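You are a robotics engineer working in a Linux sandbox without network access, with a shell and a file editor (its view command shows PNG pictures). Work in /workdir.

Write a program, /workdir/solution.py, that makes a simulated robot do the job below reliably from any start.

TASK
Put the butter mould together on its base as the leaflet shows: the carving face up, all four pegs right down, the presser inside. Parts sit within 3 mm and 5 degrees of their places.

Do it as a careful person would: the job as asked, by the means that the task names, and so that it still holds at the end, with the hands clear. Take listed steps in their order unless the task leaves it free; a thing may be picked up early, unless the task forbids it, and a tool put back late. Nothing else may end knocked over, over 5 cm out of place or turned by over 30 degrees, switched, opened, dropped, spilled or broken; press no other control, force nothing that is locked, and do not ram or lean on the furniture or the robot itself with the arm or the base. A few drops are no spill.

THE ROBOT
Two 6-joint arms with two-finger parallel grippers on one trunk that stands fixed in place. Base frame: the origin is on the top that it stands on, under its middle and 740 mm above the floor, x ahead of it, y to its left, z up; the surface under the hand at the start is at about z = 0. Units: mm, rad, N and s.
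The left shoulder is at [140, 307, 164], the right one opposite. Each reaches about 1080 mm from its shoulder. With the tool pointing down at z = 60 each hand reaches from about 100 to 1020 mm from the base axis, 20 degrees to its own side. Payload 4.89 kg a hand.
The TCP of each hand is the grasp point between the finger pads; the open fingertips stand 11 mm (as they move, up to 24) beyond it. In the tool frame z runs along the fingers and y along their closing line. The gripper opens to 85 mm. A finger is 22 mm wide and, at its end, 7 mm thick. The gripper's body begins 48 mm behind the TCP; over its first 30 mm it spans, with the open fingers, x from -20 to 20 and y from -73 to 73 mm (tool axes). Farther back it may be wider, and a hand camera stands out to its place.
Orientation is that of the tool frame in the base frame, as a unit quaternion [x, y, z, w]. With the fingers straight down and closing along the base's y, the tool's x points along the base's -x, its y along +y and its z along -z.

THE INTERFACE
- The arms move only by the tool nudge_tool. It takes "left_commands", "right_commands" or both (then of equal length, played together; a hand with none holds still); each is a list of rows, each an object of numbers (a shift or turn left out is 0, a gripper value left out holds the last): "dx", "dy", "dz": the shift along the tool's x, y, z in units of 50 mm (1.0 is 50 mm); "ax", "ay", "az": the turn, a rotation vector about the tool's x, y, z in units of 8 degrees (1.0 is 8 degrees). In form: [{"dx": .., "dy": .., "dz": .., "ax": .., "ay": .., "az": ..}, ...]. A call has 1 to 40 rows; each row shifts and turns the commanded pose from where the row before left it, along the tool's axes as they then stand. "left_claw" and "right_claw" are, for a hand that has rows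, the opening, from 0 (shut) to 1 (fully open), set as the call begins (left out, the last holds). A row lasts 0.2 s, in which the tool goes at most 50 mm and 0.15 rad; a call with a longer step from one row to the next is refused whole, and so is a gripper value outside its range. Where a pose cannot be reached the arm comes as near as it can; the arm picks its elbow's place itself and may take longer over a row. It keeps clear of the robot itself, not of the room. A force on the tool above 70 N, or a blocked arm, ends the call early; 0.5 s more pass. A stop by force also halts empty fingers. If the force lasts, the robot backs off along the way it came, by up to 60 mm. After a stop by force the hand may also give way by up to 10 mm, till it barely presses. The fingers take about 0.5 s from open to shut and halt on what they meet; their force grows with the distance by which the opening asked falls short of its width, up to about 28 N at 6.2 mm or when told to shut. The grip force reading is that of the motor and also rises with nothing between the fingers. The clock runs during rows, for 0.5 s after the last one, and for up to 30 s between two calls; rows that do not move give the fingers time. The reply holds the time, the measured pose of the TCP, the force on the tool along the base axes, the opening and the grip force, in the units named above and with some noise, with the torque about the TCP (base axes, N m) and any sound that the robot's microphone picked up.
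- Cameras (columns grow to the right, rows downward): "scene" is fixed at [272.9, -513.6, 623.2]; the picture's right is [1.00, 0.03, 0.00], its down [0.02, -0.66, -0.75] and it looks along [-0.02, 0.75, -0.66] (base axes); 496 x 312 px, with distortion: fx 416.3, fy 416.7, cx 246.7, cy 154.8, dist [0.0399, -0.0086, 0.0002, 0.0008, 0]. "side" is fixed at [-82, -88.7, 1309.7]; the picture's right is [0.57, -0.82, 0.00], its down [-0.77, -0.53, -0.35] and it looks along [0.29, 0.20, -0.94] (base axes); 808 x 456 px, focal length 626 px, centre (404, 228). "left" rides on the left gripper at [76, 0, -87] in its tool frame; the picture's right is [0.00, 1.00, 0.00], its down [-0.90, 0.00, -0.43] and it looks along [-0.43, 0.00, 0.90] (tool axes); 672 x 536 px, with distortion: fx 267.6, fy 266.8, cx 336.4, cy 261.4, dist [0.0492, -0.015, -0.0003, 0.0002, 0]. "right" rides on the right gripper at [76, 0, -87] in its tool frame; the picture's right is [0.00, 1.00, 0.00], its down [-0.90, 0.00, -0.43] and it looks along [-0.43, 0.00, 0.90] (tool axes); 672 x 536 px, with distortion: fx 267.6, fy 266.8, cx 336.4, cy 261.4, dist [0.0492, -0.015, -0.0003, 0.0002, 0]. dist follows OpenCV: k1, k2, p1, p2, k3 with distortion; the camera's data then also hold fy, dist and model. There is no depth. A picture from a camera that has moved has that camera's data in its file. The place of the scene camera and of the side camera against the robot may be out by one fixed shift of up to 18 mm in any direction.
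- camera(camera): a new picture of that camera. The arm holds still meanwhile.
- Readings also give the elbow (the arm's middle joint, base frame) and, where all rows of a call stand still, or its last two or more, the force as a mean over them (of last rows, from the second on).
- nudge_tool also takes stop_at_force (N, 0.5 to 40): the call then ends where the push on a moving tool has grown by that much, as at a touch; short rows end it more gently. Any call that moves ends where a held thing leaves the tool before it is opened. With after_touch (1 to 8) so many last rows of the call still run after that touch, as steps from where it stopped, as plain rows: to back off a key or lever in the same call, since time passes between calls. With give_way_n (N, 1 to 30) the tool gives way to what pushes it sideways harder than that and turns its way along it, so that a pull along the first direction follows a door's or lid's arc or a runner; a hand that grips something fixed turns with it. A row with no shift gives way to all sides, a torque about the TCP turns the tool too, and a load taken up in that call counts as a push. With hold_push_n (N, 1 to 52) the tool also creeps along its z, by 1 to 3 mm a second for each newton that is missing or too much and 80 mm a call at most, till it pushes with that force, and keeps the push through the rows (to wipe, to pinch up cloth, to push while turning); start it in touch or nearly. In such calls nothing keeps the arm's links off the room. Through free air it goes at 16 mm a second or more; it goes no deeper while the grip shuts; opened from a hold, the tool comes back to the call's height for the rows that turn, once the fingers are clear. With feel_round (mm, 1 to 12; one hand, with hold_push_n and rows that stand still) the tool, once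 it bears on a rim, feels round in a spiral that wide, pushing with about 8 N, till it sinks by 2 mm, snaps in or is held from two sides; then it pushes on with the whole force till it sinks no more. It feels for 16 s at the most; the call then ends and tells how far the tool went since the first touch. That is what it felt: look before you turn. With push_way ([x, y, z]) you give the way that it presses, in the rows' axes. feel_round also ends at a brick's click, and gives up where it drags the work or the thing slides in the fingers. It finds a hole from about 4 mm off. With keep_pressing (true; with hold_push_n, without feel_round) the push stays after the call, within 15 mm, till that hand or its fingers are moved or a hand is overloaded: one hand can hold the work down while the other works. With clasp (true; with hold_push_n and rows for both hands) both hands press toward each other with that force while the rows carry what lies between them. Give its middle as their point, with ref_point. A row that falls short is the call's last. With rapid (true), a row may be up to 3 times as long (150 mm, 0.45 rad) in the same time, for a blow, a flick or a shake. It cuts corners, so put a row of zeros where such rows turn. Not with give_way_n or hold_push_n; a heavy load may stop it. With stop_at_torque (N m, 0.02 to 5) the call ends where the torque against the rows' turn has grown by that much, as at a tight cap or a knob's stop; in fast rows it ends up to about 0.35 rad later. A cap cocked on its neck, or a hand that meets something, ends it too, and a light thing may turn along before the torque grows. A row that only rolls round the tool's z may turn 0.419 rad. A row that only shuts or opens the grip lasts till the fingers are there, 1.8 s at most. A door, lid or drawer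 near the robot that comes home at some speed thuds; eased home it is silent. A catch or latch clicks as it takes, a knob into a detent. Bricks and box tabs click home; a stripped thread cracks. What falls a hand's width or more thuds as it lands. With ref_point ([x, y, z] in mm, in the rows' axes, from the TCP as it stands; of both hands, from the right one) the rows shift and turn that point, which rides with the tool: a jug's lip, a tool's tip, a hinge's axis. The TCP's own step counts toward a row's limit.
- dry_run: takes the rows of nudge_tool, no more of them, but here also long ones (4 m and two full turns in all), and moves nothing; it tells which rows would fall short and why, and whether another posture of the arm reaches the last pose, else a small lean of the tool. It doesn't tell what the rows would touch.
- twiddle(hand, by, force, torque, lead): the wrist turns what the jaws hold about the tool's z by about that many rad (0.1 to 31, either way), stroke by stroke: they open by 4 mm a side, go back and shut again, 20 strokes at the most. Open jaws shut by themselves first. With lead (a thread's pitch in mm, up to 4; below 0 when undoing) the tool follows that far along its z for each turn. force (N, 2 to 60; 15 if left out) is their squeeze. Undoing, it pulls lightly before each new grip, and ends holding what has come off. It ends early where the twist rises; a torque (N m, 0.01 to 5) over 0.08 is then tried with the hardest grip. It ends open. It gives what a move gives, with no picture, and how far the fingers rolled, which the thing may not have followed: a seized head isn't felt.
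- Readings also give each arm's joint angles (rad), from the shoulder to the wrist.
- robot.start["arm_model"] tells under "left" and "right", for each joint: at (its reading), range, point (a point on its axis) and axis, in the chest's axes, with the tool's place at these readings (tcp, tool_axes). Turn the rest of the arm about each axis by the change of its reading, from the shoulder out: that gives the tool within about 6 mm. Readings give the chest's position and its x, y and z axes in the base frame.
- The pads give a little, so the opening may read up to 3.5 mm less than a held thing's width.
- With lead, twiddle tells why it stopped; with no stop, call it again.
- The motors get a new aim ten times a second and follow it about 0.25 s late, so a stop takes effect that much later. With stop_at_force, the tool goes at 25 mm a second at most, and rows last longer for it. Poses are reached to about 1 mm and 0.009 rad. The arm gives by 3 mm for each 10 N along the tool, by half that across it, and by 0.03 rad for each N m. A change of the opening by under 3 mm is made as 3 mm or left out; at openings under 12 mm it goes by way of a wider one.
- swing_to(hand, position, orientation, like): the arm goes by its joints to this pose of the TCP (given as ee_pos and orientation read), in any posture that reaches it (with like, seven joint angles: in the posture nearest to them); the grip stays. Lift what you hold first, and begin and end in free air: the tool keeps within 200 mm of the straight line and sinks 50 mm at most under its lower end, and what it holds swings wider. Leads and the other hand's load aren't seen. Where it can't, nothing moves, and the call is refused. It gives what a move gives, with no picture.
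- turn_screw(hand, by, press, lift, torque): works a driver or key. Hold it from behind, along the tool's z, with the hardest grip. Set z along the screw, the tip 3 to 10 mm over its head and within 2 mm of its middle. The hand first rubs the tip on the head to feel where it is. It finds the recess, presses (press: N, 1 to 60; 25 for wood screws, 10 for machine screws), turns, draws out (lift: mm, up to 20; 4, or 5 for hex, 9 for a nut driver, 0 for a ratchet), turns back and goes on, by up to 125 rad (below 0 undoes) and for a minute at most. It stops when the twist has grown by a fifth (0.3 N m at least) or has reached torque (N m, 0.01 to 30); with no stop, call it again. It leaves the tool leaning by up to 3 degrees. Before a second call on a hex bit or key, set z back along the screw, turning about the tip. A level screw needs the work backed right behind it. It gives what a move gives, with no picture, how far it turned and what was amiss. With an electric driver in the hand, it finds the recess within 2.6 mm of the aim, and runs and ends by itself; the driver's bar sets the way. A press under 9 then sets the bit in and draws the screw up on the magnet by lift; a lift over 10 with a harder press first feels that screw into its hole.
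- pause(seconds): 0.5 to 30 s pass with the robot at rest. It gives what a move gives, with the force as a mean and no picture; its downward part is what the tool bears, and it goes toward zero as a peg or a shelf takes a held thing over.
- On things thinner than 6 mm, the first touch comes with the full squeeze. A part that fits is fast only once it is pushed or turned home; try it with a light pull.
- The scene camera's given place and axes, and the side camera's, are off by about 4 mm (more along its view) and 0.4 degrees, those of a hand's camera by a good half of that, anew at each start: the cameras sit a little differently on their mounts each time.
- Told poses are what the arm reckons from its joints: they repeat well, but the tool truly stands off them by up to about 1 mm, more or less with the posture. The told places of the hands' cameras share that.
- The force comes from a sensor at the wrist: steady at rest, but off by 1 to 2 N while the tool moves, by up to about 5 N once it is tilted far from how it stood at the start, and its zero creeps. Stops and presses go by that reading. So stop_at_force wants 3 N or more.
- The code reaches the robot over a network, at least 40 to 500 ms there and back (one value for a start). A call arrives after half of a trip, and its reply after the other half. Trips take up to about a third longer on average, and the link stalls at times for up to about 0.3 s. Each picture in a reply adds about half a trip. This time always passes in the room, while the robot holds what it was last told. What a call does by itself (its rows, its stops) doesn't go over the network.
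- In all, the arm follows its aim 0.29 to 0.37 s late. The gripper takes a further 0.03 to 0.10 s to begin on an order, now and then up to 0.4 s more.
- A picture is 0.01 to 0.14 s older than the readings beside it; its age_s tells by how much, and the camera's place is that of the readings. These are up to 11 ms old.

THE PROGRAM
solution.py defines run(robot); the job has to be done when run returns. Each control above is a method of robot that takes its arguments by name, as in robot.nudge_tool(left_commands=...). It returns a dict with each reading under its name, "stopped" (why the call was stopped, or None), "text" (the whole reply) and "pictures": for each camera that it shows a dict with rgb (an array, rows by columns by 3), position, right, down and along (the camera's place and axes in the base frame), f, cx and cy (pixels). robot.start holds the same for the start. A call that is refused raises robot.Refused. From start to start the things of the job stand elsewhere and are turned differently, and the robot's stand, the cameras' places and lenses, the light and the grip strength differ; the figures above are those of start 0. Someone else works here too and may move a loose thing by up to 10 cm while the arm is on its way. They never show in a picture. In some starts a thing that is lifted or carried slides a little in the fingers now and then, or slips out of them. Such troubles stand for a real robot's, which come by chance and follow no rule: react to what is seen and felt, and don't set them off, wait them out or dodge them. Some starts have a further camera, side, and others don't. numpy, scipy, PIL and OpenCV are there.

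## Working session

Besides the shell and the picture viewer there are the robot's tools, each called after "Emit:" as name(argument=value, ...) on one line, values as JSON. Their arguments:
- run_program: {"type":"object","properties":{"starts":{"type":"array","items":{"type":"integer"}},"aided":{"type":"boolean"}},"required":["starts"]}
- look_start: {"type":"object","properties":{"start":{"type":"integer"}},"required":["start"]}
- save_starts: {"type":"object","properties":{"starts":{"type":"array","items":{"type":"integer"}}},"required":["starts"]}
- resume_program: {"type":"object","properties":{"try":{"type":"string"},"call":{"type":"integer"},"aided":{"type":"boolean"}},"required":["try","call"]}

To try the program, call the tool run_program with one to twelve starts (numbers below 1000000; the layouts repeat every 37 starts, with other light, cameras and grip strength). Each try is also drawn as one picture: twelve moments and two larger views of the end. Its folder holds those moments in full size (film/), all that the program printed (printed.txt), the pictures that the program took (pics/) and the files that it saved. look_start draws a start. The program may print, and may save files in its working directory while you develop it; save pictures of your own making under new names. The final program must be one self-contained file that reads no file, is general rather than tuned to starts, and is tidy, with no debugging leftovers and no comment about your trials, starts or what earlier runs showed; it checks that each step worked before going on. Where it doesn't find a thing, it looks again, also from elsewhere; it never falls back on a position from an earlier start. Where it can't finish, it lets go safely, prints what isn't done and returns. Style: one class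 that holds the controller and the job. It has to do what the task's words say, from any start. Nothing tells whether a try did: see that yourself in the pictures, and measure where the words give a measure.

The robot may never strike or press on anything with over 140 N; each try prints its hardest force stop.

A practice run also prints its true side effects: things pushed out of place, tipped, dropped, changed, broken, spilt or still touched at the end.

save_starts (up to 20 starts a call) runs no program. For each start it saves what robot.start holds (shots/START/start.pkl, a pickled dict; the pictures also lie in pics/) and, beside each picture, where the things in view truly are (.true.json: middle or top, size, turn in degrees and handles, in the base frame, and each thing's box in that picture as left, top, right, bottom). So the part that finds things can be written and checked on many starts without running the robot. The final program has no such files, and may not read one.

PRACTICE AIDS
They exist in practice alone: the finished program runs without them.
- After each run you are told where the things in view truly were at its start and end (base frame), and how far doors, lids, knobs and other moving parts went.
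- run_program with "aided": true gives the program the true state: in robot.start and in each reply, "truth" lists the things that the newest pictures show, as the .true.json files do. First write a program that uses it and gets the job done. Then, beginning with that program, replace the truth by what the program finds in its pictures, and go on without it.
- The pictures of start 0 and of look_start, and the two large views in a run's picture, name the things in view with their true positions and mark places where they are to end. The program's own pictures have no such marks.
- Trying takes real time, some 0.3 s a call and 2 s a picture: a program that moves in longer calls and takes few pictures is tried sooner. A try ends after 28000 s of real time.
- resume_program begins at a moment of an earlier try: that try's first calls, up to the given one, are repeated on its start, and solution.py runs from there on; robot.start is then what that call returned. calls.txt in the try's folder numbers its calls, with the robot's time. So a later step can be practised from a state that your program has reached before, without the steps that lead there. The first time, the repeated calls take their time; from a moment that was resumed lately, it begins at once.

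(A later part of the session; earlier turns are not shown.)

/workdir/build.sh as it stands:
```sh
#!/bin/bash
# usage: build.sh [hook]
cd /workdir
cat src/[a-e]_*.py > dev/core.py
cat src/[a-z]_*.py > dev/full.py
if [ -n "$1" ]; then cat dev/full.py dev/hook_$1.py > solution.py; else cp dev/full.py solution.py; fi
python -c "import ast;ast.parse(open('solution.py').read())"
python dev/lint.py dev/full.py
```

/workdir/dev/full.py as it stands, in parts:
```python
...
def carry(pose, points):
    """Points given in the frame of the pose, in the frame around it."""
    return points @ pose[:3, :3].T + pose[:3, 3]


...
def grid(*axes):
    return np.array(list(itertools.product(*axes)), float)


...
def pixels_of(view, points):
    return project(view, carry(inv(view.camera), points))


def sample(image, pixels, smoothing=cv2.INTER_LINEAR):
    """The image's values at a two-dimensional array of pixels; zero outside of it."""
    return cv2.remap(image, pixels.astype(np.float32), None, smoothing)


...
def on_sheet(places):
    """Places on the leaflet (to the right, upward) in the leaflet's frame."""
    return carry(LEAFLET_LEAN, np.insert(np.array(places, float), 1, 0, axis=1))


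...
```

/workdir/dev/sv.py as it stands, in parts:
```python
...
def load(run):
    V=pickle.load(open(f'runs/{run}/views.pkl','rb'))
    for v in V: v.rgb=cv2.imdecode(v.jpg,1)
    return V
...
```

```bash
cd /workdir && cat src/d_vision.py src/e_search.py
```

```text
# ---------------------------------------------------------------------------------------------
# Pictures of the hand cameras

CAMERA_MOUNT = np.array([[0, -0.9032, -0.4292, 75.6], [1, 0, 0, 0], [0, -0.4292, 0.9032, -87.1], [0, 0, 0, 1]])


def project(view, points):
    """The pixels of points given in the camera's frame."""
    depth = np.maximum(points[..., 2], 1.0)
    x, y = np.clip(points[..., 0] / depth, -1.7, 1.7), np.clip(points[..., 1] / depth, -1.4, 1.4)
    k1, k2, p1, p2, k3 = view.dist
    square = np.minimum(x * x + y * y, 3.0)
    gain = 1 + square * (k1 + square * (k2 + square * k3))
    return view.centre + view.focal * np.stack([x * gain + 2 * p1 * x * y + p2 * (square + 2 * x * x),
                                                y * gain + 2 * p2 * x * y + p1 * (square + 2 * y * y)], -1)


def pixels_of(view, points):
    return project(view, carry(inv(view.camera), points))


def sample(image, pixels, smoothing=cv2.INTER_LINEAR):
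    """The image's values at a two-dimensional array of pixels; zero outside of it."""
    return cv2.remap(image, pixels.astype(np.float32), None, smoothing)


def unblocked(view, distance=np.inf):
    """An image that is 1 where neither the picture's border nor the robot, up to this distance, is in the way."""
    balls = hand_balls(view.opening)
    groups = [np.c_[carry(view.tool, balls[:, :3]), balls[:, 3] + 1][balls[:, 2] > -90]]
    bodies = [(MAST, MAST_RADII + 5)]
    for hand in HANDS:
        count = FORE_LINK if hand == view.hand else len(LINK_RADII)
        bodies.append((arm_body(hand, view.joints[hand])[1][0, :count], LINK_RADII[:count] + 8))
    for capsules, radii in bodies:
        for (a, b), radius in zip(capsules, radii):
            spine = np.linspace(a, b, int(2 * norm(b - a) / radius) + 2)
            groups.append(np.c_[spine, np.full(len(spine), radius)])
    balls = np.vstack(groups)
    centres = carry(inv(view.camera), balls[:, :3])
    free = np.zeros(view.rgb.shape[:2], np.float32)
    free[3:450, 3:-3] = 1
    angles = np.linspace(0, 2 * np.pi, 16, endpoint=False)[:, None]
    for centre, radius in zip(centres, balls[:, 3]):
        if centre[2] > radius > norm(centre) - distance:
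            across = np.cross(centre, (0, 1, 0))
            other = np.cross(centre, across)
            outline = centre + radius * (np.cos(angles) * across / norm(across) + np.sin(angles) * other / norm(other))
            cv2.fillConvexPoly(free, cv2.convexHull(project(view, outline).round().astype(np.int32)), 0)
    return free


def blank(view, free, points):
    """Clears that part of the image in which a convex thing with these corners stands."""
    hull = cv2.convexHull(pixels_of(view, points).round().astype(np.int32))
    cv2.fillConvexPoly(free, hull, 0)
    cv2.polylines(free, [hull], True, 0, 7)


def masked(view, free):
    return Record(**{**vars(view), "free": free})


def woodiness(view):
    """An image that goes from 0 on the grey top to 1 on wood, whatever the light's colour."""
    red, green, blue = np.log(cv2.GaussianBlur(view.image, (0, 0), 0.8) + 6).transpose(2, 0, 1)
    warmth = red - (green + blue) / 2
    spots = pixels_of(view, grid(np.arange(0, 520, 15), np.arange(-540, 541, 15), [0]))[None]
    on_top = sample(warmth, spots)[sample(view.free, spots) > 0.99]
    grey = np.percentile(on_top if len(on_top) > 50 else warmth, 30)
    return np.clip((warmth - grey - 0.10) / 0.14, 0, 1)


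def prepare(view):
    view.image = view.rgb.astype(np.float32)
    view.free = unblocked(view)
    view.wood = woodiness(view)
    view.contrast = 0.03 * np.median(view.image[:300]) + 1
    return view


def hidden(eye, points, boxes, growth):
    """Which points lie behind or inside one of the boxes, these grown by so much."""
    covered = np.zeros(len(points), bool)
    for pose, half in boxes:
        start = (eye - pose[:3, 3]) @ pose[:3, :3]
        rays = (points - eye) @ pose[:3, :3] + 1e-9
        near, far = (-half - growth - start) / rays, (half + growth - start) / rays
        enter, leave = np.minimum(near, far).max(1), np.maximum(near, far).min(1)
        covered |= (enter < leave) & (enter < 1) & (leave > 0)
    return covered


def outline(turned, eye):
    """Rows of point and direction along the outline that a turned shape shows to the eye."""
    radius, height, slope = turned.T
    cosine = (radius - np.tan(slope) * (eye[2] - height)) / max(norm(eye[:2]), 1e-3)
    shown = np.abs(cosine) < 0.995
    radius, height, slope = np.tile(turned[shown], (2, 1)).T
    angle = np.arctan2(eye[1], eye[0]) + np.outer(SIGNS, np.arccos(cosine[shown])).ravel()
    points = np.c_[radius * np.cos(angle), radius * np.sin(angle), height]
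    along = np.cross(np.c_[np.cos(angle), np.sin(angle), np.tan(slope)], eye - points)
    return np.c_[points, along / norm(along, axis=1, keepdims=True)]


def visible_edges(view, kind, pose, boxes):
    """The edge points in sight of a part at this pose: in the camera's frame, as pixels, and
    their normals in the picture."""
    shape = KINDS[kind]
    seen = inv(view.camera) @ pose
    eye = inv(seen)[:3, 3]
    edges = np.vstack([shape.edges, outline(shape.turned, eye)]) if hasattr(shape, "turned") else shape.edges
    if kind == "plate" and eye[2] > 2 * shape.height:
        edges = np.vstack([edges, KINDS["carving"].edges])
    points = carry(seen, edges[:, :3])
    if not len(points):
        return points, points[:, :2], points[:, :2]
    pixels = project(view, points)
    tangents = project(view, carry(seen, edges[:, :3] + 0.1 * edges[:, 3:])) - pixels
    lengths = norm(tangents, axis=1)
    keep = (points[:, 2] > 30) & (lengths * points[:, 2] > 0.025 * view.focal[0])
    keep &= (sample(view.free, pixels[None])[0] > 0.99) | (kind == "open fingers")
    keep[keep] = ~hidden(eye, edges[keep, :3], shape.boxes, -0.2)
    keep[keep] = ~hidden(view.camera[:3, 3], carry(pose, edges[keep, :3]), boxes, 1.0)
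    return points[keep], pixels[keep], (tangents[:, ::-1] * [1, -1])[keep] / lengths[keep, None]


def find_edges(view, pixels, normals, reach):
    """How far along its normal each pixel has an edge of the picture, and a weight from 0 to 1."""
    steps = np.arange(-reach - 2.5, reach + 2.51, 0.33)
    tangents = normals[:, ::-1] * [1, -1]
    profiles = sum(sample(view.image, (pixels + shift * tangents)[:, None] + steps[:, None] * normals[:, None],
                          cv2.INTER_CUBIC) for shift in (-1, 0, 1))
    slope = norm(gaussian_filter1d(profiles, 1.6 + reach / 5, axis=1, order=1), axis=2)
    before, middle, after = slope[:, :-2], slope[:, 1:-1], slope[:, 2:]
    steps = steps[1:-1]
    peaks = middle * (middle > before) * (middle >= after) * (np.abs(steps) <= reach) * np.exp(-(steps / reach) ** 2)
    best = np.arange(len(pixels)), peaks.argmax(1)
    bend = np.minimum(before[best] - 2 * middle[best] + after[best], -1e-6)
    offsets = steps[best[1]] + 0.165 * (before[best] - after[best]) / bend
    weights = np.clip(middle[best] / view.contrast / 3 - 0.25, 0, 1) * (peaks[best] > 0)
    return np.where(weights > 0, offsets, 0), weights


def edge_rows(view, kind, pose, pivot, boxes, reach):
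    """For each edge point in sight: its offset in pixels, its weight, and how the point moves
    with a step of the part about the pivot and with a step of the camera."""
    points, pixels, normals = visible_edges(view, kind, pose, boxes)
    if len(points) < 8:
        return np.zeros((0, 14))
    slope = np.stack([((project(view, points + step) - pixels) * normals).sum(1) * 100 for step in np.eye(3) / 100], 1)
    pivot = inv(view.camera) @ pivot
    return np.c_[(*find_edges(view, pixels, normals, reach),
                  slope @ pivot[:3, :3], np.cross(points - pivot[:3, 3], slope) @ pivot[:3, :3],
                  -slope, -np.cross(points, slope))]


STANDING = np.array([15, 15, 0.7, 0.003, 0.003, 0.15])
SEATED = np.array([2, 2, 2, 0.03, 0.03, 0.03])
STEADY = np.array([1, 1, 1, 6, 6, 6])
LEANING = np.array([15, 15, 10, 0.3, 0.3, 0.3])
MOUNT_SPREAD = np.array([3, 3, 3, 0.006, 0.006, 0.006])
COARSE, FINE, NARROW = (8, 6, 4, 3, 2, 1.5), (4, 2.5, 1.5, 1.2), (2, 1.5, 1.2)


def fit_things(views, things, others, spreads=STANDING, reaches=FINE, pivot=None, mounts=None):
    """Copies of the things, moved so that their edges fit the pictures, each with the count of its edge
    points in sight, and the number (support) and share (agreement) of them that lie on edges. The spreads
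    say how far the things may move about the pivot, else about their own middles. Where mounts are given,
    those of the cameras are fitted too."""
    count = len(things)
    steps = np.zeros((count + len(HANDS), 6))
    if mounts is not None:
        errors = [inv(CAMERA_MOUNT) @ mounts[hand] for hand in HANDS]
        steps[count:] = [np.r_[error[:3, 3], turn_of(error)] for error in errors]
    stiffness = 1 / np.square(np.r_[np.tile(spreads, count), MOUNT_SPREAD, MOUNT_SPREAD])
    pivots = [make_pose(middle(thing)) if pivot is None else pivot for thing in things]
    fitted = [Record(**vars(thing)) for thing in things]
    for reach in reaches:
        sets = []
        for index, thing in enumerate(fitted):
            boxes = solid_of([other for other in (*fitted, *others) if other is not thing])
            centre = thing.pose @ inv(things[index].pose) @ pivots[index]
            sets += [(index, view, edge_rows(view, thing.kind, thing.pose, centre, boxes, reach)) for view in views]
        if mounts is not None:
            sets += [(-1, view, edge_rows(view, "open fingers", view.tool, view.tool, [], 2 * reach))
                     for view in views if view.opening > FULL_OPENING - 1]
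        table = np.vstack([rows for _, _, rows in sets])
        owners = np.concatenate([np.full(len(rows), index) for index, _, rows in sets])
        cameras = np.concatenate([np.full(len(rows), count + HANDS.index(view.hand)) for _, view, rows in sets])
        slopes = np.zeros((len(table), len(steps), 6))
        slopes[owners >= 0, owners[owners >= 0]] = table[owners >= 0, 2:8]
        slopes[np.arange(len(table)), cameras] = table[:, 8:] * (mounts is not None)
        offsets, weights, slopes = table[:, 0], table[:, 1], slopes.reshape(len(table), steps.size)
        change = np.zeros(steps.size)
        for scale in reach * np.array([1.0, 0.6, 0.4, 0.3]):
            trust = weights / (1 + ((offsets - slopes @ change) / scale) ** 2) / max(1.0, reach / 2) ** 2
            change = np.linalg.solve(slopes.T * trust @ slopes + np.diag(stiffness),
                                     slopes.T @ (trust * offsets) - stiffness * steps.ravel())
        steps += change.reshape(-1, 6)
        agrees = (weights > 0.15) & (np.abs(offsets - slopes @ change) < 0.8)
        for index, (thing, step, centre) in enumerate(zip(fitted, steps, pivots)):
            thing.pose = centre @ make_pose(step[:3], step[3:]) @ inv(centre) @ things[index].pose
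            thing.count, thing.support = np.sum(owners == index), agrees[owners == index].sum()
            thing.agreement = thing.support / (thing.count + 5)
        if mounts is not None:
            mounts.update({hand: CAMERA_MOUNT @ make_pose(step[:3], step[3:])
                           for hand, step in zip(HANDS, steps[count:])})
            for view in views:
                view.camera = view.tool @ mounts[view.hand]
    return fitted


def fit_thing(views, kind, pose, others, **options):
    return fit_things(views, [Record(kind=kind, pose=pose)], others, **options)[0]


def evidence(fit):
    return 3 * fit.support - fit.count


def better_fit(fit, rivals):
    """The first fit, unless a rival explains clearly more of the pictures."""
    return max([fit, *rivals], key=lambda other: evidence(other) + (other is fit) * (6 + fit.count / 10))

# ---------------------------------------------------------------------------------------------
# Finding things: the space that is wood from all sides is matched against each kind's shape

CELL = 3.0
MAP_X, MAP_Y = np.arange(-110, 720, CELL), np.arange(-680, 680, CELL)
NEAREST_WALL = 595.0
LAYERS = (4.0, 20.0, 48.0, 72.0)


def plane(xs, ys):
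    return np.stack(np.broadcast_arrays(xs[:, None], ys[None], 0.0), -1)


def on_sheet(places):
    """Places on the leaflet (to the right, upward) in the leaflet's frame."""
    return carry(LEAFLET_LEAN, np.insert(np.array(places, float), 1, 0, axis=1))


def find_leaflet(views):
    """The leaflet, by its two rows of brown drawings with white paper between them."""
    drawings = np.array([(-143, 194), (-42, 192), (55, 185), (155, 190), (-150, 52), (-50, 55), (52, 70), (150, 69)])
    inked = (drawings[:, None] + grid((-24, 0, 24), (-8, 8))).reshape(-1, 2)
    white = np.vstack([grid((-205, -100, 0, 100, 205), (55, 70, 185, 200)), grid(drawings[:4, 0], (15, 135, 150, 240))])
    points = on_sheet(np.vstack([inked, white]))
    weights = np.r_[np.full(len(inked), 1 / len(inked)), np.full(len(white), -1 / len(white))]
    tries = grid(np.arange(400, 660, 15), np.arange(-400, 401, 15), np.radians((-96, -90, -84)))
    for _ in range(2):
        cos, sin = np.cos(tries[:, 2:]), np.sin(tries[:, 2:])
        x, y, z = points.T
        spots = np.stack([tries[:, :1] + cos * x - sin * y, tries[:, 1:2] + sin * x + cos * y, z + 0 * cos], -1)
        scores = mean_wood(views, spots) @ weights
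        best = tries[np.argsort(scores)[-max(1, np.sum(scores > scores.max() - 0.02)):]].mean(0)
        tries = best + grid(np.arange(-21, 22, 3), np.arange(-21, 22, 3), np.radians(np.arange(-6, 7, 1.5)))
    return Record(kind="leaflet", pose=flat_pose(best[0], best[1], 0, best[2]), agreement=scores.max())


def off_sheet(view, leaflet):
    """An image that is 1 where neither the robot nor the leaflet's drawings are."""
    free = view.free.copy()
    blank(view, free, carry(leaflet.pose, on_sheet(grid(np.linspace(-210, 210, 5), (0, 100, 200, 297)))))
    return free


def mean_wood(views, points, leaflet=None):
    """How wooden a two-dimensional array of points looks in the pictures that show them."""
    wood, sight = 0, 0
    for view in views:
        pixels = pixels_of(view, points)
        free = sample(view.free if leaflet is None else off_sheet(view, leaflet), pixels)
        wood, sight = wood + free * sample(view.wood, pixels), sight + free
    return wood / np.maximum(sight, 1)


def wood_map(views, leaflet):
    """For each layer above the table, how surely each cell is wood as seen from all sides."""
    wood = np.array([mean_wood(views, plane(MAP_X, MAP_Y) + height * UP, leaflet) ** 3 for height in LAYERS])
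    erase(wood, [leaflet])
    return wood


def erase(wood, things, margin=3):
    cells = plane(MAP_X, MAP_Y)
    for thing in things:
        near = norm(cells[..., :2] - thing.pose[:2, 3], axis=-1) < 300
        for layer, height in zip(wood, LAYERS):
            layer[near] *= box_distance(cells[near] + height * UP, solid_of([thing])) > margin


def stencil(boxes):
    """Weights over the map's layers: positive inside the boxes, negative in a band round their foot."""
    reach = int(max(norm(pose[:2, 3]) + norm(half) for pose, half in boxes) / CELL) + 4
    axis = CELL * np.arange(-reach, reach + 1)
    distance = np.array([box_distance(plane(axis, axis) + height * UP, boxes) for height in LAYERS])
    inside = distance < 0
    weights = inside / np.maximum(inside.sum((1, 2), keepdims=True), 1) / inside.any((1, 2)).sum()
    band = (distance[0] > 2) & (distance[0] < 10)
    weights[0] -= band / band.sum()
    return weights.astype(np.float32)


def likely_poses(wood, kind, stance, count):
    """The best matching poses of a kind that rests in this stance, with their scores."""
    best, yaws = np.full(wood.shape[1:], -1.0), np.zeros(wood.shape[1:])
    for yaw in np.radians(np.arange(0, 180 if abs(stance[2, 2]) > 0.99 else 360, 5)):
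        weights = stencil(solid_of([Record(kind=kind, pose=flat_pose(0, 0, 0, yaw) @ stance)]))
        score = sum(cv2.filter2D(layer, -1, weight, borderType=cv2.BORDER_CONSTANT)
                    for layer, weight in zip(wood, weights) if weight.any())
        yaws[score > best] = yaw
        best = np.maximum(best, score)
    found = []
    for _ in range(count):
        i, j = np.unravel_index(best.argmax(), best.shape)
        found.append((best[i, j], flat_pose(MAP_X[i], MAP_Y[j], 0, yaws[i, j]) @ stance))
        best[max(i - 12, 0):i + 13, max(j - 12, 0):j + 13] = -1
    return found


def find_wall(views):
    """The wall that stands just behind the table's left edge, a long straight step in colour."""
    ys = np.arange(NEAREST_WALL - 95, 950, 2.0)
    steps, sight = 0, 0
    for view in views:
        pixels = pixels_of(view, plane(np.arange(50, 500, 15.0), ys))
        colour, free = np.log(sample(view.image, pixels) + 6), sample(view.free, pixels) > 0.99
        free = free[:, 8:] & free[:, :-8]
        steps, sight = steps + (colour[:, 8:] - colour[:, :-8]) * free[..., None], sight + free
    scores = np.percentile(norm(steps, axis=2) / np.maximum(sight, 1), 35, axis=0)
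    edge = ys[4:][np.argmax(scores > max(0.05, 0.7 * scores.max()))]
    return max(NEAREST_WALL, edge + 75)


# ---------------------------------------------------------------------------------------------
# Finding a part that lies anyhow on other things: its edges are matched to unexplained ones in space

VOXEL = 4.0
SPACE = np.mgrid[-172:173:VOXEL, -172:173:VOXEL, 0:121:VOXEL].transpose(1, 2, 3, 0)


def straight_edges(view):
    """The end points of the picture's straight edges, in brightness and in colour."""
    red, green, _ = np.log(cv2.GaussianBlur(view.image, (0, 0), 0.8) + 20).transpose(2, 0, 1)
    found = [cv2.createLineSegmentDetector().detect(np.clip(image, 0, 255).astype(np.uint8))[0]
             for image in (120 * (green - np.median(green)) + 128, 350 * (red - green))]
    ends = np.vstack([np.zeros((1, 1, 4)) if lines is None else lines for lines in found]).reshape(-1, 2, 2)
    return ends[norm(ends[:, 1] - ends[:, 0], axis=1) > 10]


def edge_planes(view, points, known, leaflet):
    """How closely each point is seen on an edge that no known thing explains, and the normal
    of the plane through that edge and the eye."""
    ends, labels = straight_edges(view), np.zeros_like(view.free)
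    for index, (a, b) in enumerate(ends.round().astype(int).tolist()):
        cv2.line(labels, a, b, index + 1)
    labels *= off_sheet(view, leaflet)
    for thing in known:
        boxes = solid_of([other for other in known if other is not thing])
        for pixel in visible_edges(view, thing.kind, thing.pose, boxes)[1]:
            cv2.circle(labels, pixel.round().astype(int).tolist(), 3, 0, -1)
    distance, nearest = distance_transform_edt(labels == 0, return_indices=True)
    seen = carry(inv(view.camera), points)
    column, row = np.clip(project(view, seen).round().astype(int), 0, np.array(labels.shape[::-1]) - 1).T
    along = np.vstack([(1, 0), ends[:, 1] - ends[:, 0]])[labels[tuple(nearest[:, row, column])].astype(int)]
    closeness = np.exp(-(distance[row, column] * seen[:, 2] / view.focal[0] / VOXEL) ** 2)
    return closeness, unit(np.cross(seen, np.c_[along, 0 * row])) @ view.camera[:3, :3].T


def edge_field(views, points, known, leaflet):
    """For each point, the direction of the edge that runs through it; the longer, the more pictures agree."""
    closeness, normals = map(np.array, zip(*(edge_planes(view, points, known, leaflet) for view in views)))
    likely = np.flatnonzero(closeness.sum(0) > 1.5)
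    likely = likely[box_distance(points[likely], solid_of(known)) > 1]
    closeness, normals, field = closeness[:, likely], normals[:, likely], np.full_like(points, 1e-6)
    for a, b in itertools.combinations(normals, 2):
        along = unit(np.cross(a, b))
        votes = np.clip((closeness * np.exp(-((normals * along).sum(2) / 0.12) ** 2)).sum(0) - 1.5, 0, 1.5)
        better = votes > norm(field[likely], axis=1)
        field[likely[better]] = (votes[:, None] * along)[better]
    return field


def darkness(views, points):
    """From 0 to 1, how much darker than their surroundings an array of points looks."""
    total = 1e-3
    for view in views:
        light = np.log(view.image[..., 0] + 10)
        dark = np.clip(cv2.GaussianBlur(light, (0, 0), 8) - cv2.GaussianBlur(light, (0, 0), 1.5), 0, 0.3)
        total += sample(dark, pixels_of(view, points))
    return total / total.max()


def tumbled_poses(views, kind, place, known, leaflet, trials=100000):
    """The poses near a place in which a part's edges match best. Each trial lays a point of the
    part's edges on one of the field and spins the part round that edge; the best are then improved."""
    points = SPACE.reshape(-1, 3) + place * [1, 1, 0]
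    field, random = edge_field(views, points, known, leaflet), np.random.default_rng(0)
    model, count, variants = KINDS[kind].edges[::4], 24, [np.eye(4)]
    if kind == "peg":
        # A peg shows as a dark line, with its head at either end.
        model, count = line((0, 0, 0), KINDS[kind].height * UP), 6
        variants = [end @ flat_pose(0, 0, slide) for end in (np.eye(4), upended(kind)) for slide in range(-20, 21, 10)]
        field *= darkness(views, points.reshape(len(SPACE), -1, 3)).reshape(-1, 1) ** 2

    def frames(along):
        across = unit(np.cross(along, random.normal(size=along.shape)))
        return np.stack([along, across, np.cross(along, across)], 2)

    def score(poses):
        total = 0
        for edge in model:
            cells = ((poses[:, :3] @ np.r_[edge[:3], 1] - points[0]) / VOXEL).round().astype(int)
            vectors = field[np.ravel_multi_index(cells.T, SPACE.shape[:3], mode="clip")]
            match = ((poses[:, :3, :3] @ edge[3:]) * unit(vectors)).sum(1) ** 4
            total += match * norm(vectors, axis=1) - (cells[:, 2] < -1)
        return total

    picks = random.choice(len(field), trials, p=(field ** 2).sum(1) / (field ** 2).sum())
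    own = model[random.integers(len(model), size=trials)]
    poses = np.tile(np.eye(4), (trials, 1, 1))
    poses[:, :3, :3] = frames(unit(field[picks]) * random.choice(SIGNS, (trials, 1))) @ inv(frames(own[:, 3:]))
    poses[:, :3, 3] = points[picks] - np.einsum("nij,nj->ni", poses[:, :3, :3], own[:, :3])
    poses = poses[np.argsort(score(poses))[-2000:]]
    scores = score(poses)
    for _ in range(40):
        moved = poses @ make_pose(random.normal(0, 2, 3), random.normal(0, 0.06, 3))
        gains = score(moved) - scores
        poses[gains > 0], scores = moved[gains > 0], scores + np.maximum(gains, 0)
    found, corners = [], ride(poses, model[[0, len(model) // 3, -1], :3])
    for _ in range(count):
        found += [poses[scores.argmax()] @ variant for variant in variants]
        scores[norm(corners - corners[scores.argmax()], axis=2).max(1) < 12] = -np.inf
    return found
```

```bash
cd /workdir && cat src/e_zgrasps.py; cat dev/lint.py
```

```text
# ---------------------------------------------------------------------------------------------
# Choosing grasps

CRUISE_HEIGHT = 120.0
FINGER_ROOM, HANDOVER_ROOM = 10.0, 16.0
STAND_OFF, HANDOVER_STAND_OFF = 36.0, 140.0
STEEPEST = np.radians(55)
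HAND_GAP = 8.0


@functools.cache
def grasps(kind):
    """The ways to hold a part, each with its tool pose in the part's frame, its width and a cost."""
    shape, found = KINDS[kind], []
    for rank, faces in enumerate(shape.pinches):
        balls = hand_balls(faces.width)
        for slide, closing, pitch, depth in itertools.product(
                faces.slides, faces.closing, np.radians(np.arange(-180, 180, 15)), faces.depths):
            tool = backed(flat_pose(slide, 0, faces.height) @ closing @ tool_down(0, 0, 0, 0, pitch),
                          tip_reach(faces.width) - depth)
            if (box_distance(carry(tool, balls[:, :3]), shape.boxes) - balls[:, 3]).min() > -0.5:
                cost = 12 * rank + abs(slide) / 5 + 2.5 * (6 - depth)
                # The hand's camera has to see both ends of a part to tell how it lies in the fingers.
                ends = carry(inv(tool), grid(np.ptp(shape.edges[:, 0]) / 2 * np.array(SIGNS), [0], [faces.height]))
                cost += 5 * (ends[:, 0].min() < -65) + 8 * (ends[:, 0].min() < -75 or ends[:, 0].max() > 100)
                found.append(Record(tool=tool, width=faces.width, cost=cost))
    return found


def has_turned(part):
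    """Whether a held part has turned so far in the fingers that what was planned for it no longer holds."""
    return gap_between(inv(part.grip), part.grasp.tool)[1] > 0.25


def reach_path(tool):
    """The empty hand's poses from a grasp back along the fingers, then up to cruising height."""
    clear = backed(tool, STAND_OFF)
    rise = max(0, CRUISE_HEIGHT - bottom(placed(clear, hand_balls(40))))
    return [tool, backed(tool, STAND_OFF / 2), clear, raised(clear, rise / 2), raised(clear, rise)]


def lift_path(kind, pose, grasp):
    """The loaded hand's poses up to cruising height, round the bracket or a collar if the part is under that."""
    balls = np.vstack([part_balls(kind, pose), placed(pose @ grasp.tool, hand_balls(grasp.width))])
    shadow = carry(pose, KINDS[kind].edges[:, :3]) * [1, 1, 0]
    shifts = sorted(grid((0, 15, 30, 45), (0, 15, -15, 30, -30, 45, -45), [0]), key=norm)
    shift = next((shift for shift in shifts if foot_distance(shadow + shift + COLLAR_HEIGHT * UP).min() > 6
                  and box_distance(shadow + shift + BRACKET[0][2, 3] * UP, [BRACKET]).min() > 6), shifts[0])
    tool, heights = pose @ grasp.tool, np.linspace(10, max(10, CRUISE_HEIGHT - bottom(balls)), 5)
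    return [tool, raised(tool, 10)] + [flat_pose(*shift[:2], height) @ tool for height in heights]


def leeway(hand, joints, boxes):
    """How far an arm can turn from here before its low shoulder sweeps a tall thing, and the
    postures within that range in which it can wait out of the way."""
    postures = joints + grid(np.linspace(-6, 6, 401), *5 * [[0]])
    gaps = box_distance(arm_body(hand, postures * [1, 0, 1, 1, 1, 1])[1][:, UPPER_LINK, 0], boxes)
    blocked = postures[gaps < min(LINK_RADII[UPPER_LINK] + TRAVEL_GAP, gaps[200] - 0.1), 0]
    low, high = blocked[blocked < joints[0]].max(initial=-6), blocked[blocked > joints[0]].min(initial=6)
    roomy = room_gap(hand, PARKS, hand_balls(FULL_OPENING), boxes)[0] > TRAVEL_GAP
    return Record(joints=joints, low=low, high=high, parks=PARKS[roomy & (low < PARKS[:, 0]) & (PARKS[:, 0] < high)])


def tightness(hand, tools, grasp, kind, room):
    """A cost for how tight these tool poses are with the other arm parked, and for how near the first is
    to one at which the hand has failed; infinite if they can't be had."""
    joints = np.array([solve_arm(hand, tool) for tool in tools])
    if not room.leeway[hand].low < joints[:, 0].min() <= joints[:, 0].max() < room.leeway[hand].high:
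        return np.inf
    balls = np.vstack([hand_balls(grasp.width + FINGER_ROOM), hand_balls(grasp.width)[:3]])
    gap = room_gap(hand, joints, balls, room.boxes)[0].min()
    if gap < 0.5:
        return np.inf
    balls = np.vstack([balls, part_balls(kind, inv(grasp.tool))])
    body = -np.inf
    for park in room.leeway[OTHER[hand]].parks:
        body = max(body, body_gap(hand, joints, park, balls).min())
        if body > 20:
            break
    failures = [gap_between(tools[0], tool) for tool in room.failures[hand]]
    risk = sum(12 * max(0, 1 - length / 150) * (1 - angle / 5) for length, angle in failures)
    return np.inf if body < 0 else max(0, 5 - gap) * 2 + max(0, 20 - body) / 2 + risk


def awkwardness(hand, kind, pose, grasp, room):
    """The cost of taking or leaving a part at this pose with this grasp."""
    balls = placed(pose @ grasp.tool, hand_balls(grasp.width + FINGER_ROOM))
    if (box_distance(balls[:, :3], room.boxes) - balls[:, 3]).min() < 0.5:
        return np.inf
    return tightness(hand, reach_path(pose @ grasp.tool) + lift_path(kind, pose, grasp)[1:], grasp, kind, room)


def effort(start, goal):
    return np.abs(goal - start) @ JOINT_LEVER / 1500


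def best_leave(hand, kind, grasp, start, targets, room, limit=np.inf):
    """The cheapest pose, of those that look like one of the targets, at which to leave a held part."""
    poses = [target @ turn for target in targets for turn in alike(kind) if tilt(target @ grasp.tool) < STEEPEST]
    costs = [20 * tilt(pose @ grasp.tool) + effort(start, solve_arm(hand, pose @ grasp.tool)) for pose in poses]
    best = None
    for index in np.argsort(costs)[:16]:
        if costs[index] + 1 < limit:
            cost = costs[index] + awkwardness(hand, kind, poses[index], grasp, room)
            if cost < limit:
                best, limit = Record(cost=cost, pose=poses[index]), cost
    return best


def best_take(kind, pose, room, sequel):
    """The cheapest hand and grasp for taking a part at this pose, or None.

    sequel(hand, grasp, joints at the grasp, highest cost) plans what is to be done with it then."""
    options = [(grasp.cost + 20 * tilt(pose @ grasp.tool), grasp) for grasp in grasps(kind)
               if tilt(pose @ grasp.tool) < STEEPEST]
    best, limit = None, np.inf
    for (cost, grasp), hand in itertools.product(sorted(options, key=lambda option: option[0]), HANDS):
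        if cost + 5 > limit:
            break
        start = solve_arm(hand, pose @ grasp.tool)
        cost += effort(room.leeway[hand].joints, start) + awkwardness(hand, kind, pose, grasp, room)
        rest = sequel(hand, grasp, start, limit - cost) if cost < limit else None
        if rest:
            best, limit = Record(hand=hand, grasp=grasp), cost + rest.cost
    return best


def meeting(giver, kind, held, grasp, spots, room):
    """A pose of a part at which both hands, leaning toward each other, can hold it; or None."""
    taker = OTHER[giver]
    up, across = -(held.tool + grasp.tool)[:3, 2], (grasp.tool - held.tool)[:3, 2] * MIRROR[taker][1]
    turn = Rotation.align_vectors([UP, (0, 1, 0)], [up, across])[0].as_rotvec()
    for spot, yaw in itertools.product(spots, np.radians((0, 30, -30, 60, -60, 90, -90))):
        pose = flat_pose(*spot, CRUISE_HEIGHT + 15, yaw) @ resting(kind, turn)
        near, far = ([solve_arm(hand, backed(pose @ hold.tool, distance))
                      for hand, hold in ((giver, held), (taker, grasp))] for distance in (0, HANDOVER_STAND_OFF))
        if np.isnan([near, far]).any():
            continue
        arms = [arm_body(hand, joints)[1][:, :HAND_LINKS[1]] for hand, joints in zip((giver, taker), near)]
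        radii = LINK_RADII[:HAND_LINKS[1]]
        if capsule_gap(arms[0], radii, arms[1][0], radii) > 40 and all(
                body_gap(hand, far[i], near[1 - i], hand_balls(hold.width)) > 0
                and tightness(hand, [pose @ hold.tool], hold, kind, room) < 8
                for i, (hand, hold) in enumerate(((giver, held), (taker, grasp)))):
            return pose
    return None


def best_handover(giver, kind, held, spots, room, limit=np.inf):
    """The most upright grasp with which the other hand can take a held part over, and where; or None."""
    own = placed(held.tool, hand_balls(held.width + HANDOVER_ROOM))
    steepest = max(tilt(held.tool) - 0.5, 0.8)
    options = [(grasp.cost + 40 * tilt(grasp.tool), grasp) for grasp in grasps(kind)
               if tilt(grasp.tool) < steepest and -0.3 < held.tool[:3, 2] @ grasp.tool[:3, 2] < 0.55]
    for cost, grasp in sorted((option for option in options if option[0] < limit), key=lambda option: option[0]):
        other = placed(grasp.tool, hand_balls(grasp.width + HANDOVER_ROOM))
        if (norm(own[:, None, :3] - other[:, :3], axis=2) - own[:, 3:] - other[:, 3]).min() > HAND_GAP:
            pose = meeting(giver, kind, held, grasp, spots, room)
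            if pose is not None:
                return Record(cost=cost, grasp=grasp, pose=pose)
    return None
import ast,builtins,symtable,sys,re
src=open(sys.argv[1]).read(); top=symtable.symtable(src,'x','exec')
defined={s.get_name() for s in top.get_symbols() if s.is_assigned() or s.is_imported()}|set(dir(builtins))
def walk(t):
    for s in t.get_symbols():
        if s.is_referenced() and (s.is_global() or t is top) and s.get_name() not in defined: print('UNDEFINED',s.get_name(),'in',t.get_name())
    for c in t.get_children(): walk(c)
walk(top)
tree=ast.parse(src)
cls=[n for n in tree.body if isinstance(n,ast.ClassDef)][0]
meth={f.name for f in cls.body if isinstance(f,ast.FunctionDef)}
attrs={n.attr for n in ast.walk(cls) if isinstance(n,ast.Attribute) and isinstance(n.value,ast.Name) and n.value.id=='self' and isinstance(n.ctx,ast.Store)}
for n in ast.walk(cls):
    if isinstance(n,ast.Attribute) and isinstance(n.value,ast.Name) and n.value.id=='self' and n.attr not in meth|attrs: print('NO ATTR',n.attr)
for name in sorted(defined-set(dir(builtins))|meth):
    if len(re.findall(r'\b'+name+r'\b',src))<2 and name not in('run','__init__'): print('unused',name)
for i,l in enumerate(src.split('\n')):
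    if len(l)>120: print('long',i+1,end='; ')
print()
```

```bash
cd /workdir && cat > dev/t72.py <<'E'
import sys,pickle,glob
exec(open('dev/full.py').read())
import __main__
sys.modules['solution']=__main__
tiles=[]
for run in sorted(glob.glob('runs/052_*'))[:12]:
    V=pickle.load(open(run+'/views.pkl','rb')); S=pickle.load(open(run+'/stocks.pkl','rb'))
    lf=S[0].leaflet
    g=grid(np.arange(297,0,-1.0),np.arange(-210,210,1.0))[:,::-1]
    P=carry(lf.pose,on_sheet(g)).reshape(297,420,3)
    best=None
    for v in V[:12]:
        px=pixels_of(v,P)
        ok=((px[...,0]>0)&(px[...,0]<672)&(px[...,1]>0)&(px[...,1]<400)).mean()
        area=cv2.contourArea(px[[0,0,-1,-1],[0,-1,-1,0]].astype(np.float32))
        s=ok**8*area
        if best is None or s>best[0]: best=(s,v,px)
    im=cv2.imdecode(best[1].jpg,1)
    tiles.append(sample(im,best[2],cv2.INTER_CUBIC)[...,::-1])
cv2.imwrite('a.jpg',np.vstack([np.hstack(tiles[i:i+4]) for i in (0,4,8)]))
E
python dev/t72.py && ./build.sh && tail -8 solution.py && grep -c "" solution.py && grep -n "open(\|truth\|pickle" solution.py
```

```text
                print(trouble)
        print("Not in place: " + ", ".join(self.undone()) if self.undone() else "The mould is put together.")


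def run(robot):
    builder = MouldBuilder(robot)
    builder.build()
    builder.finish()
1907
478:    def is_open(a, b):
483:    if is_open(start, goal):
503:            if (a, b) not in checked and not is_open(nodes[a], nodes[b]):
```

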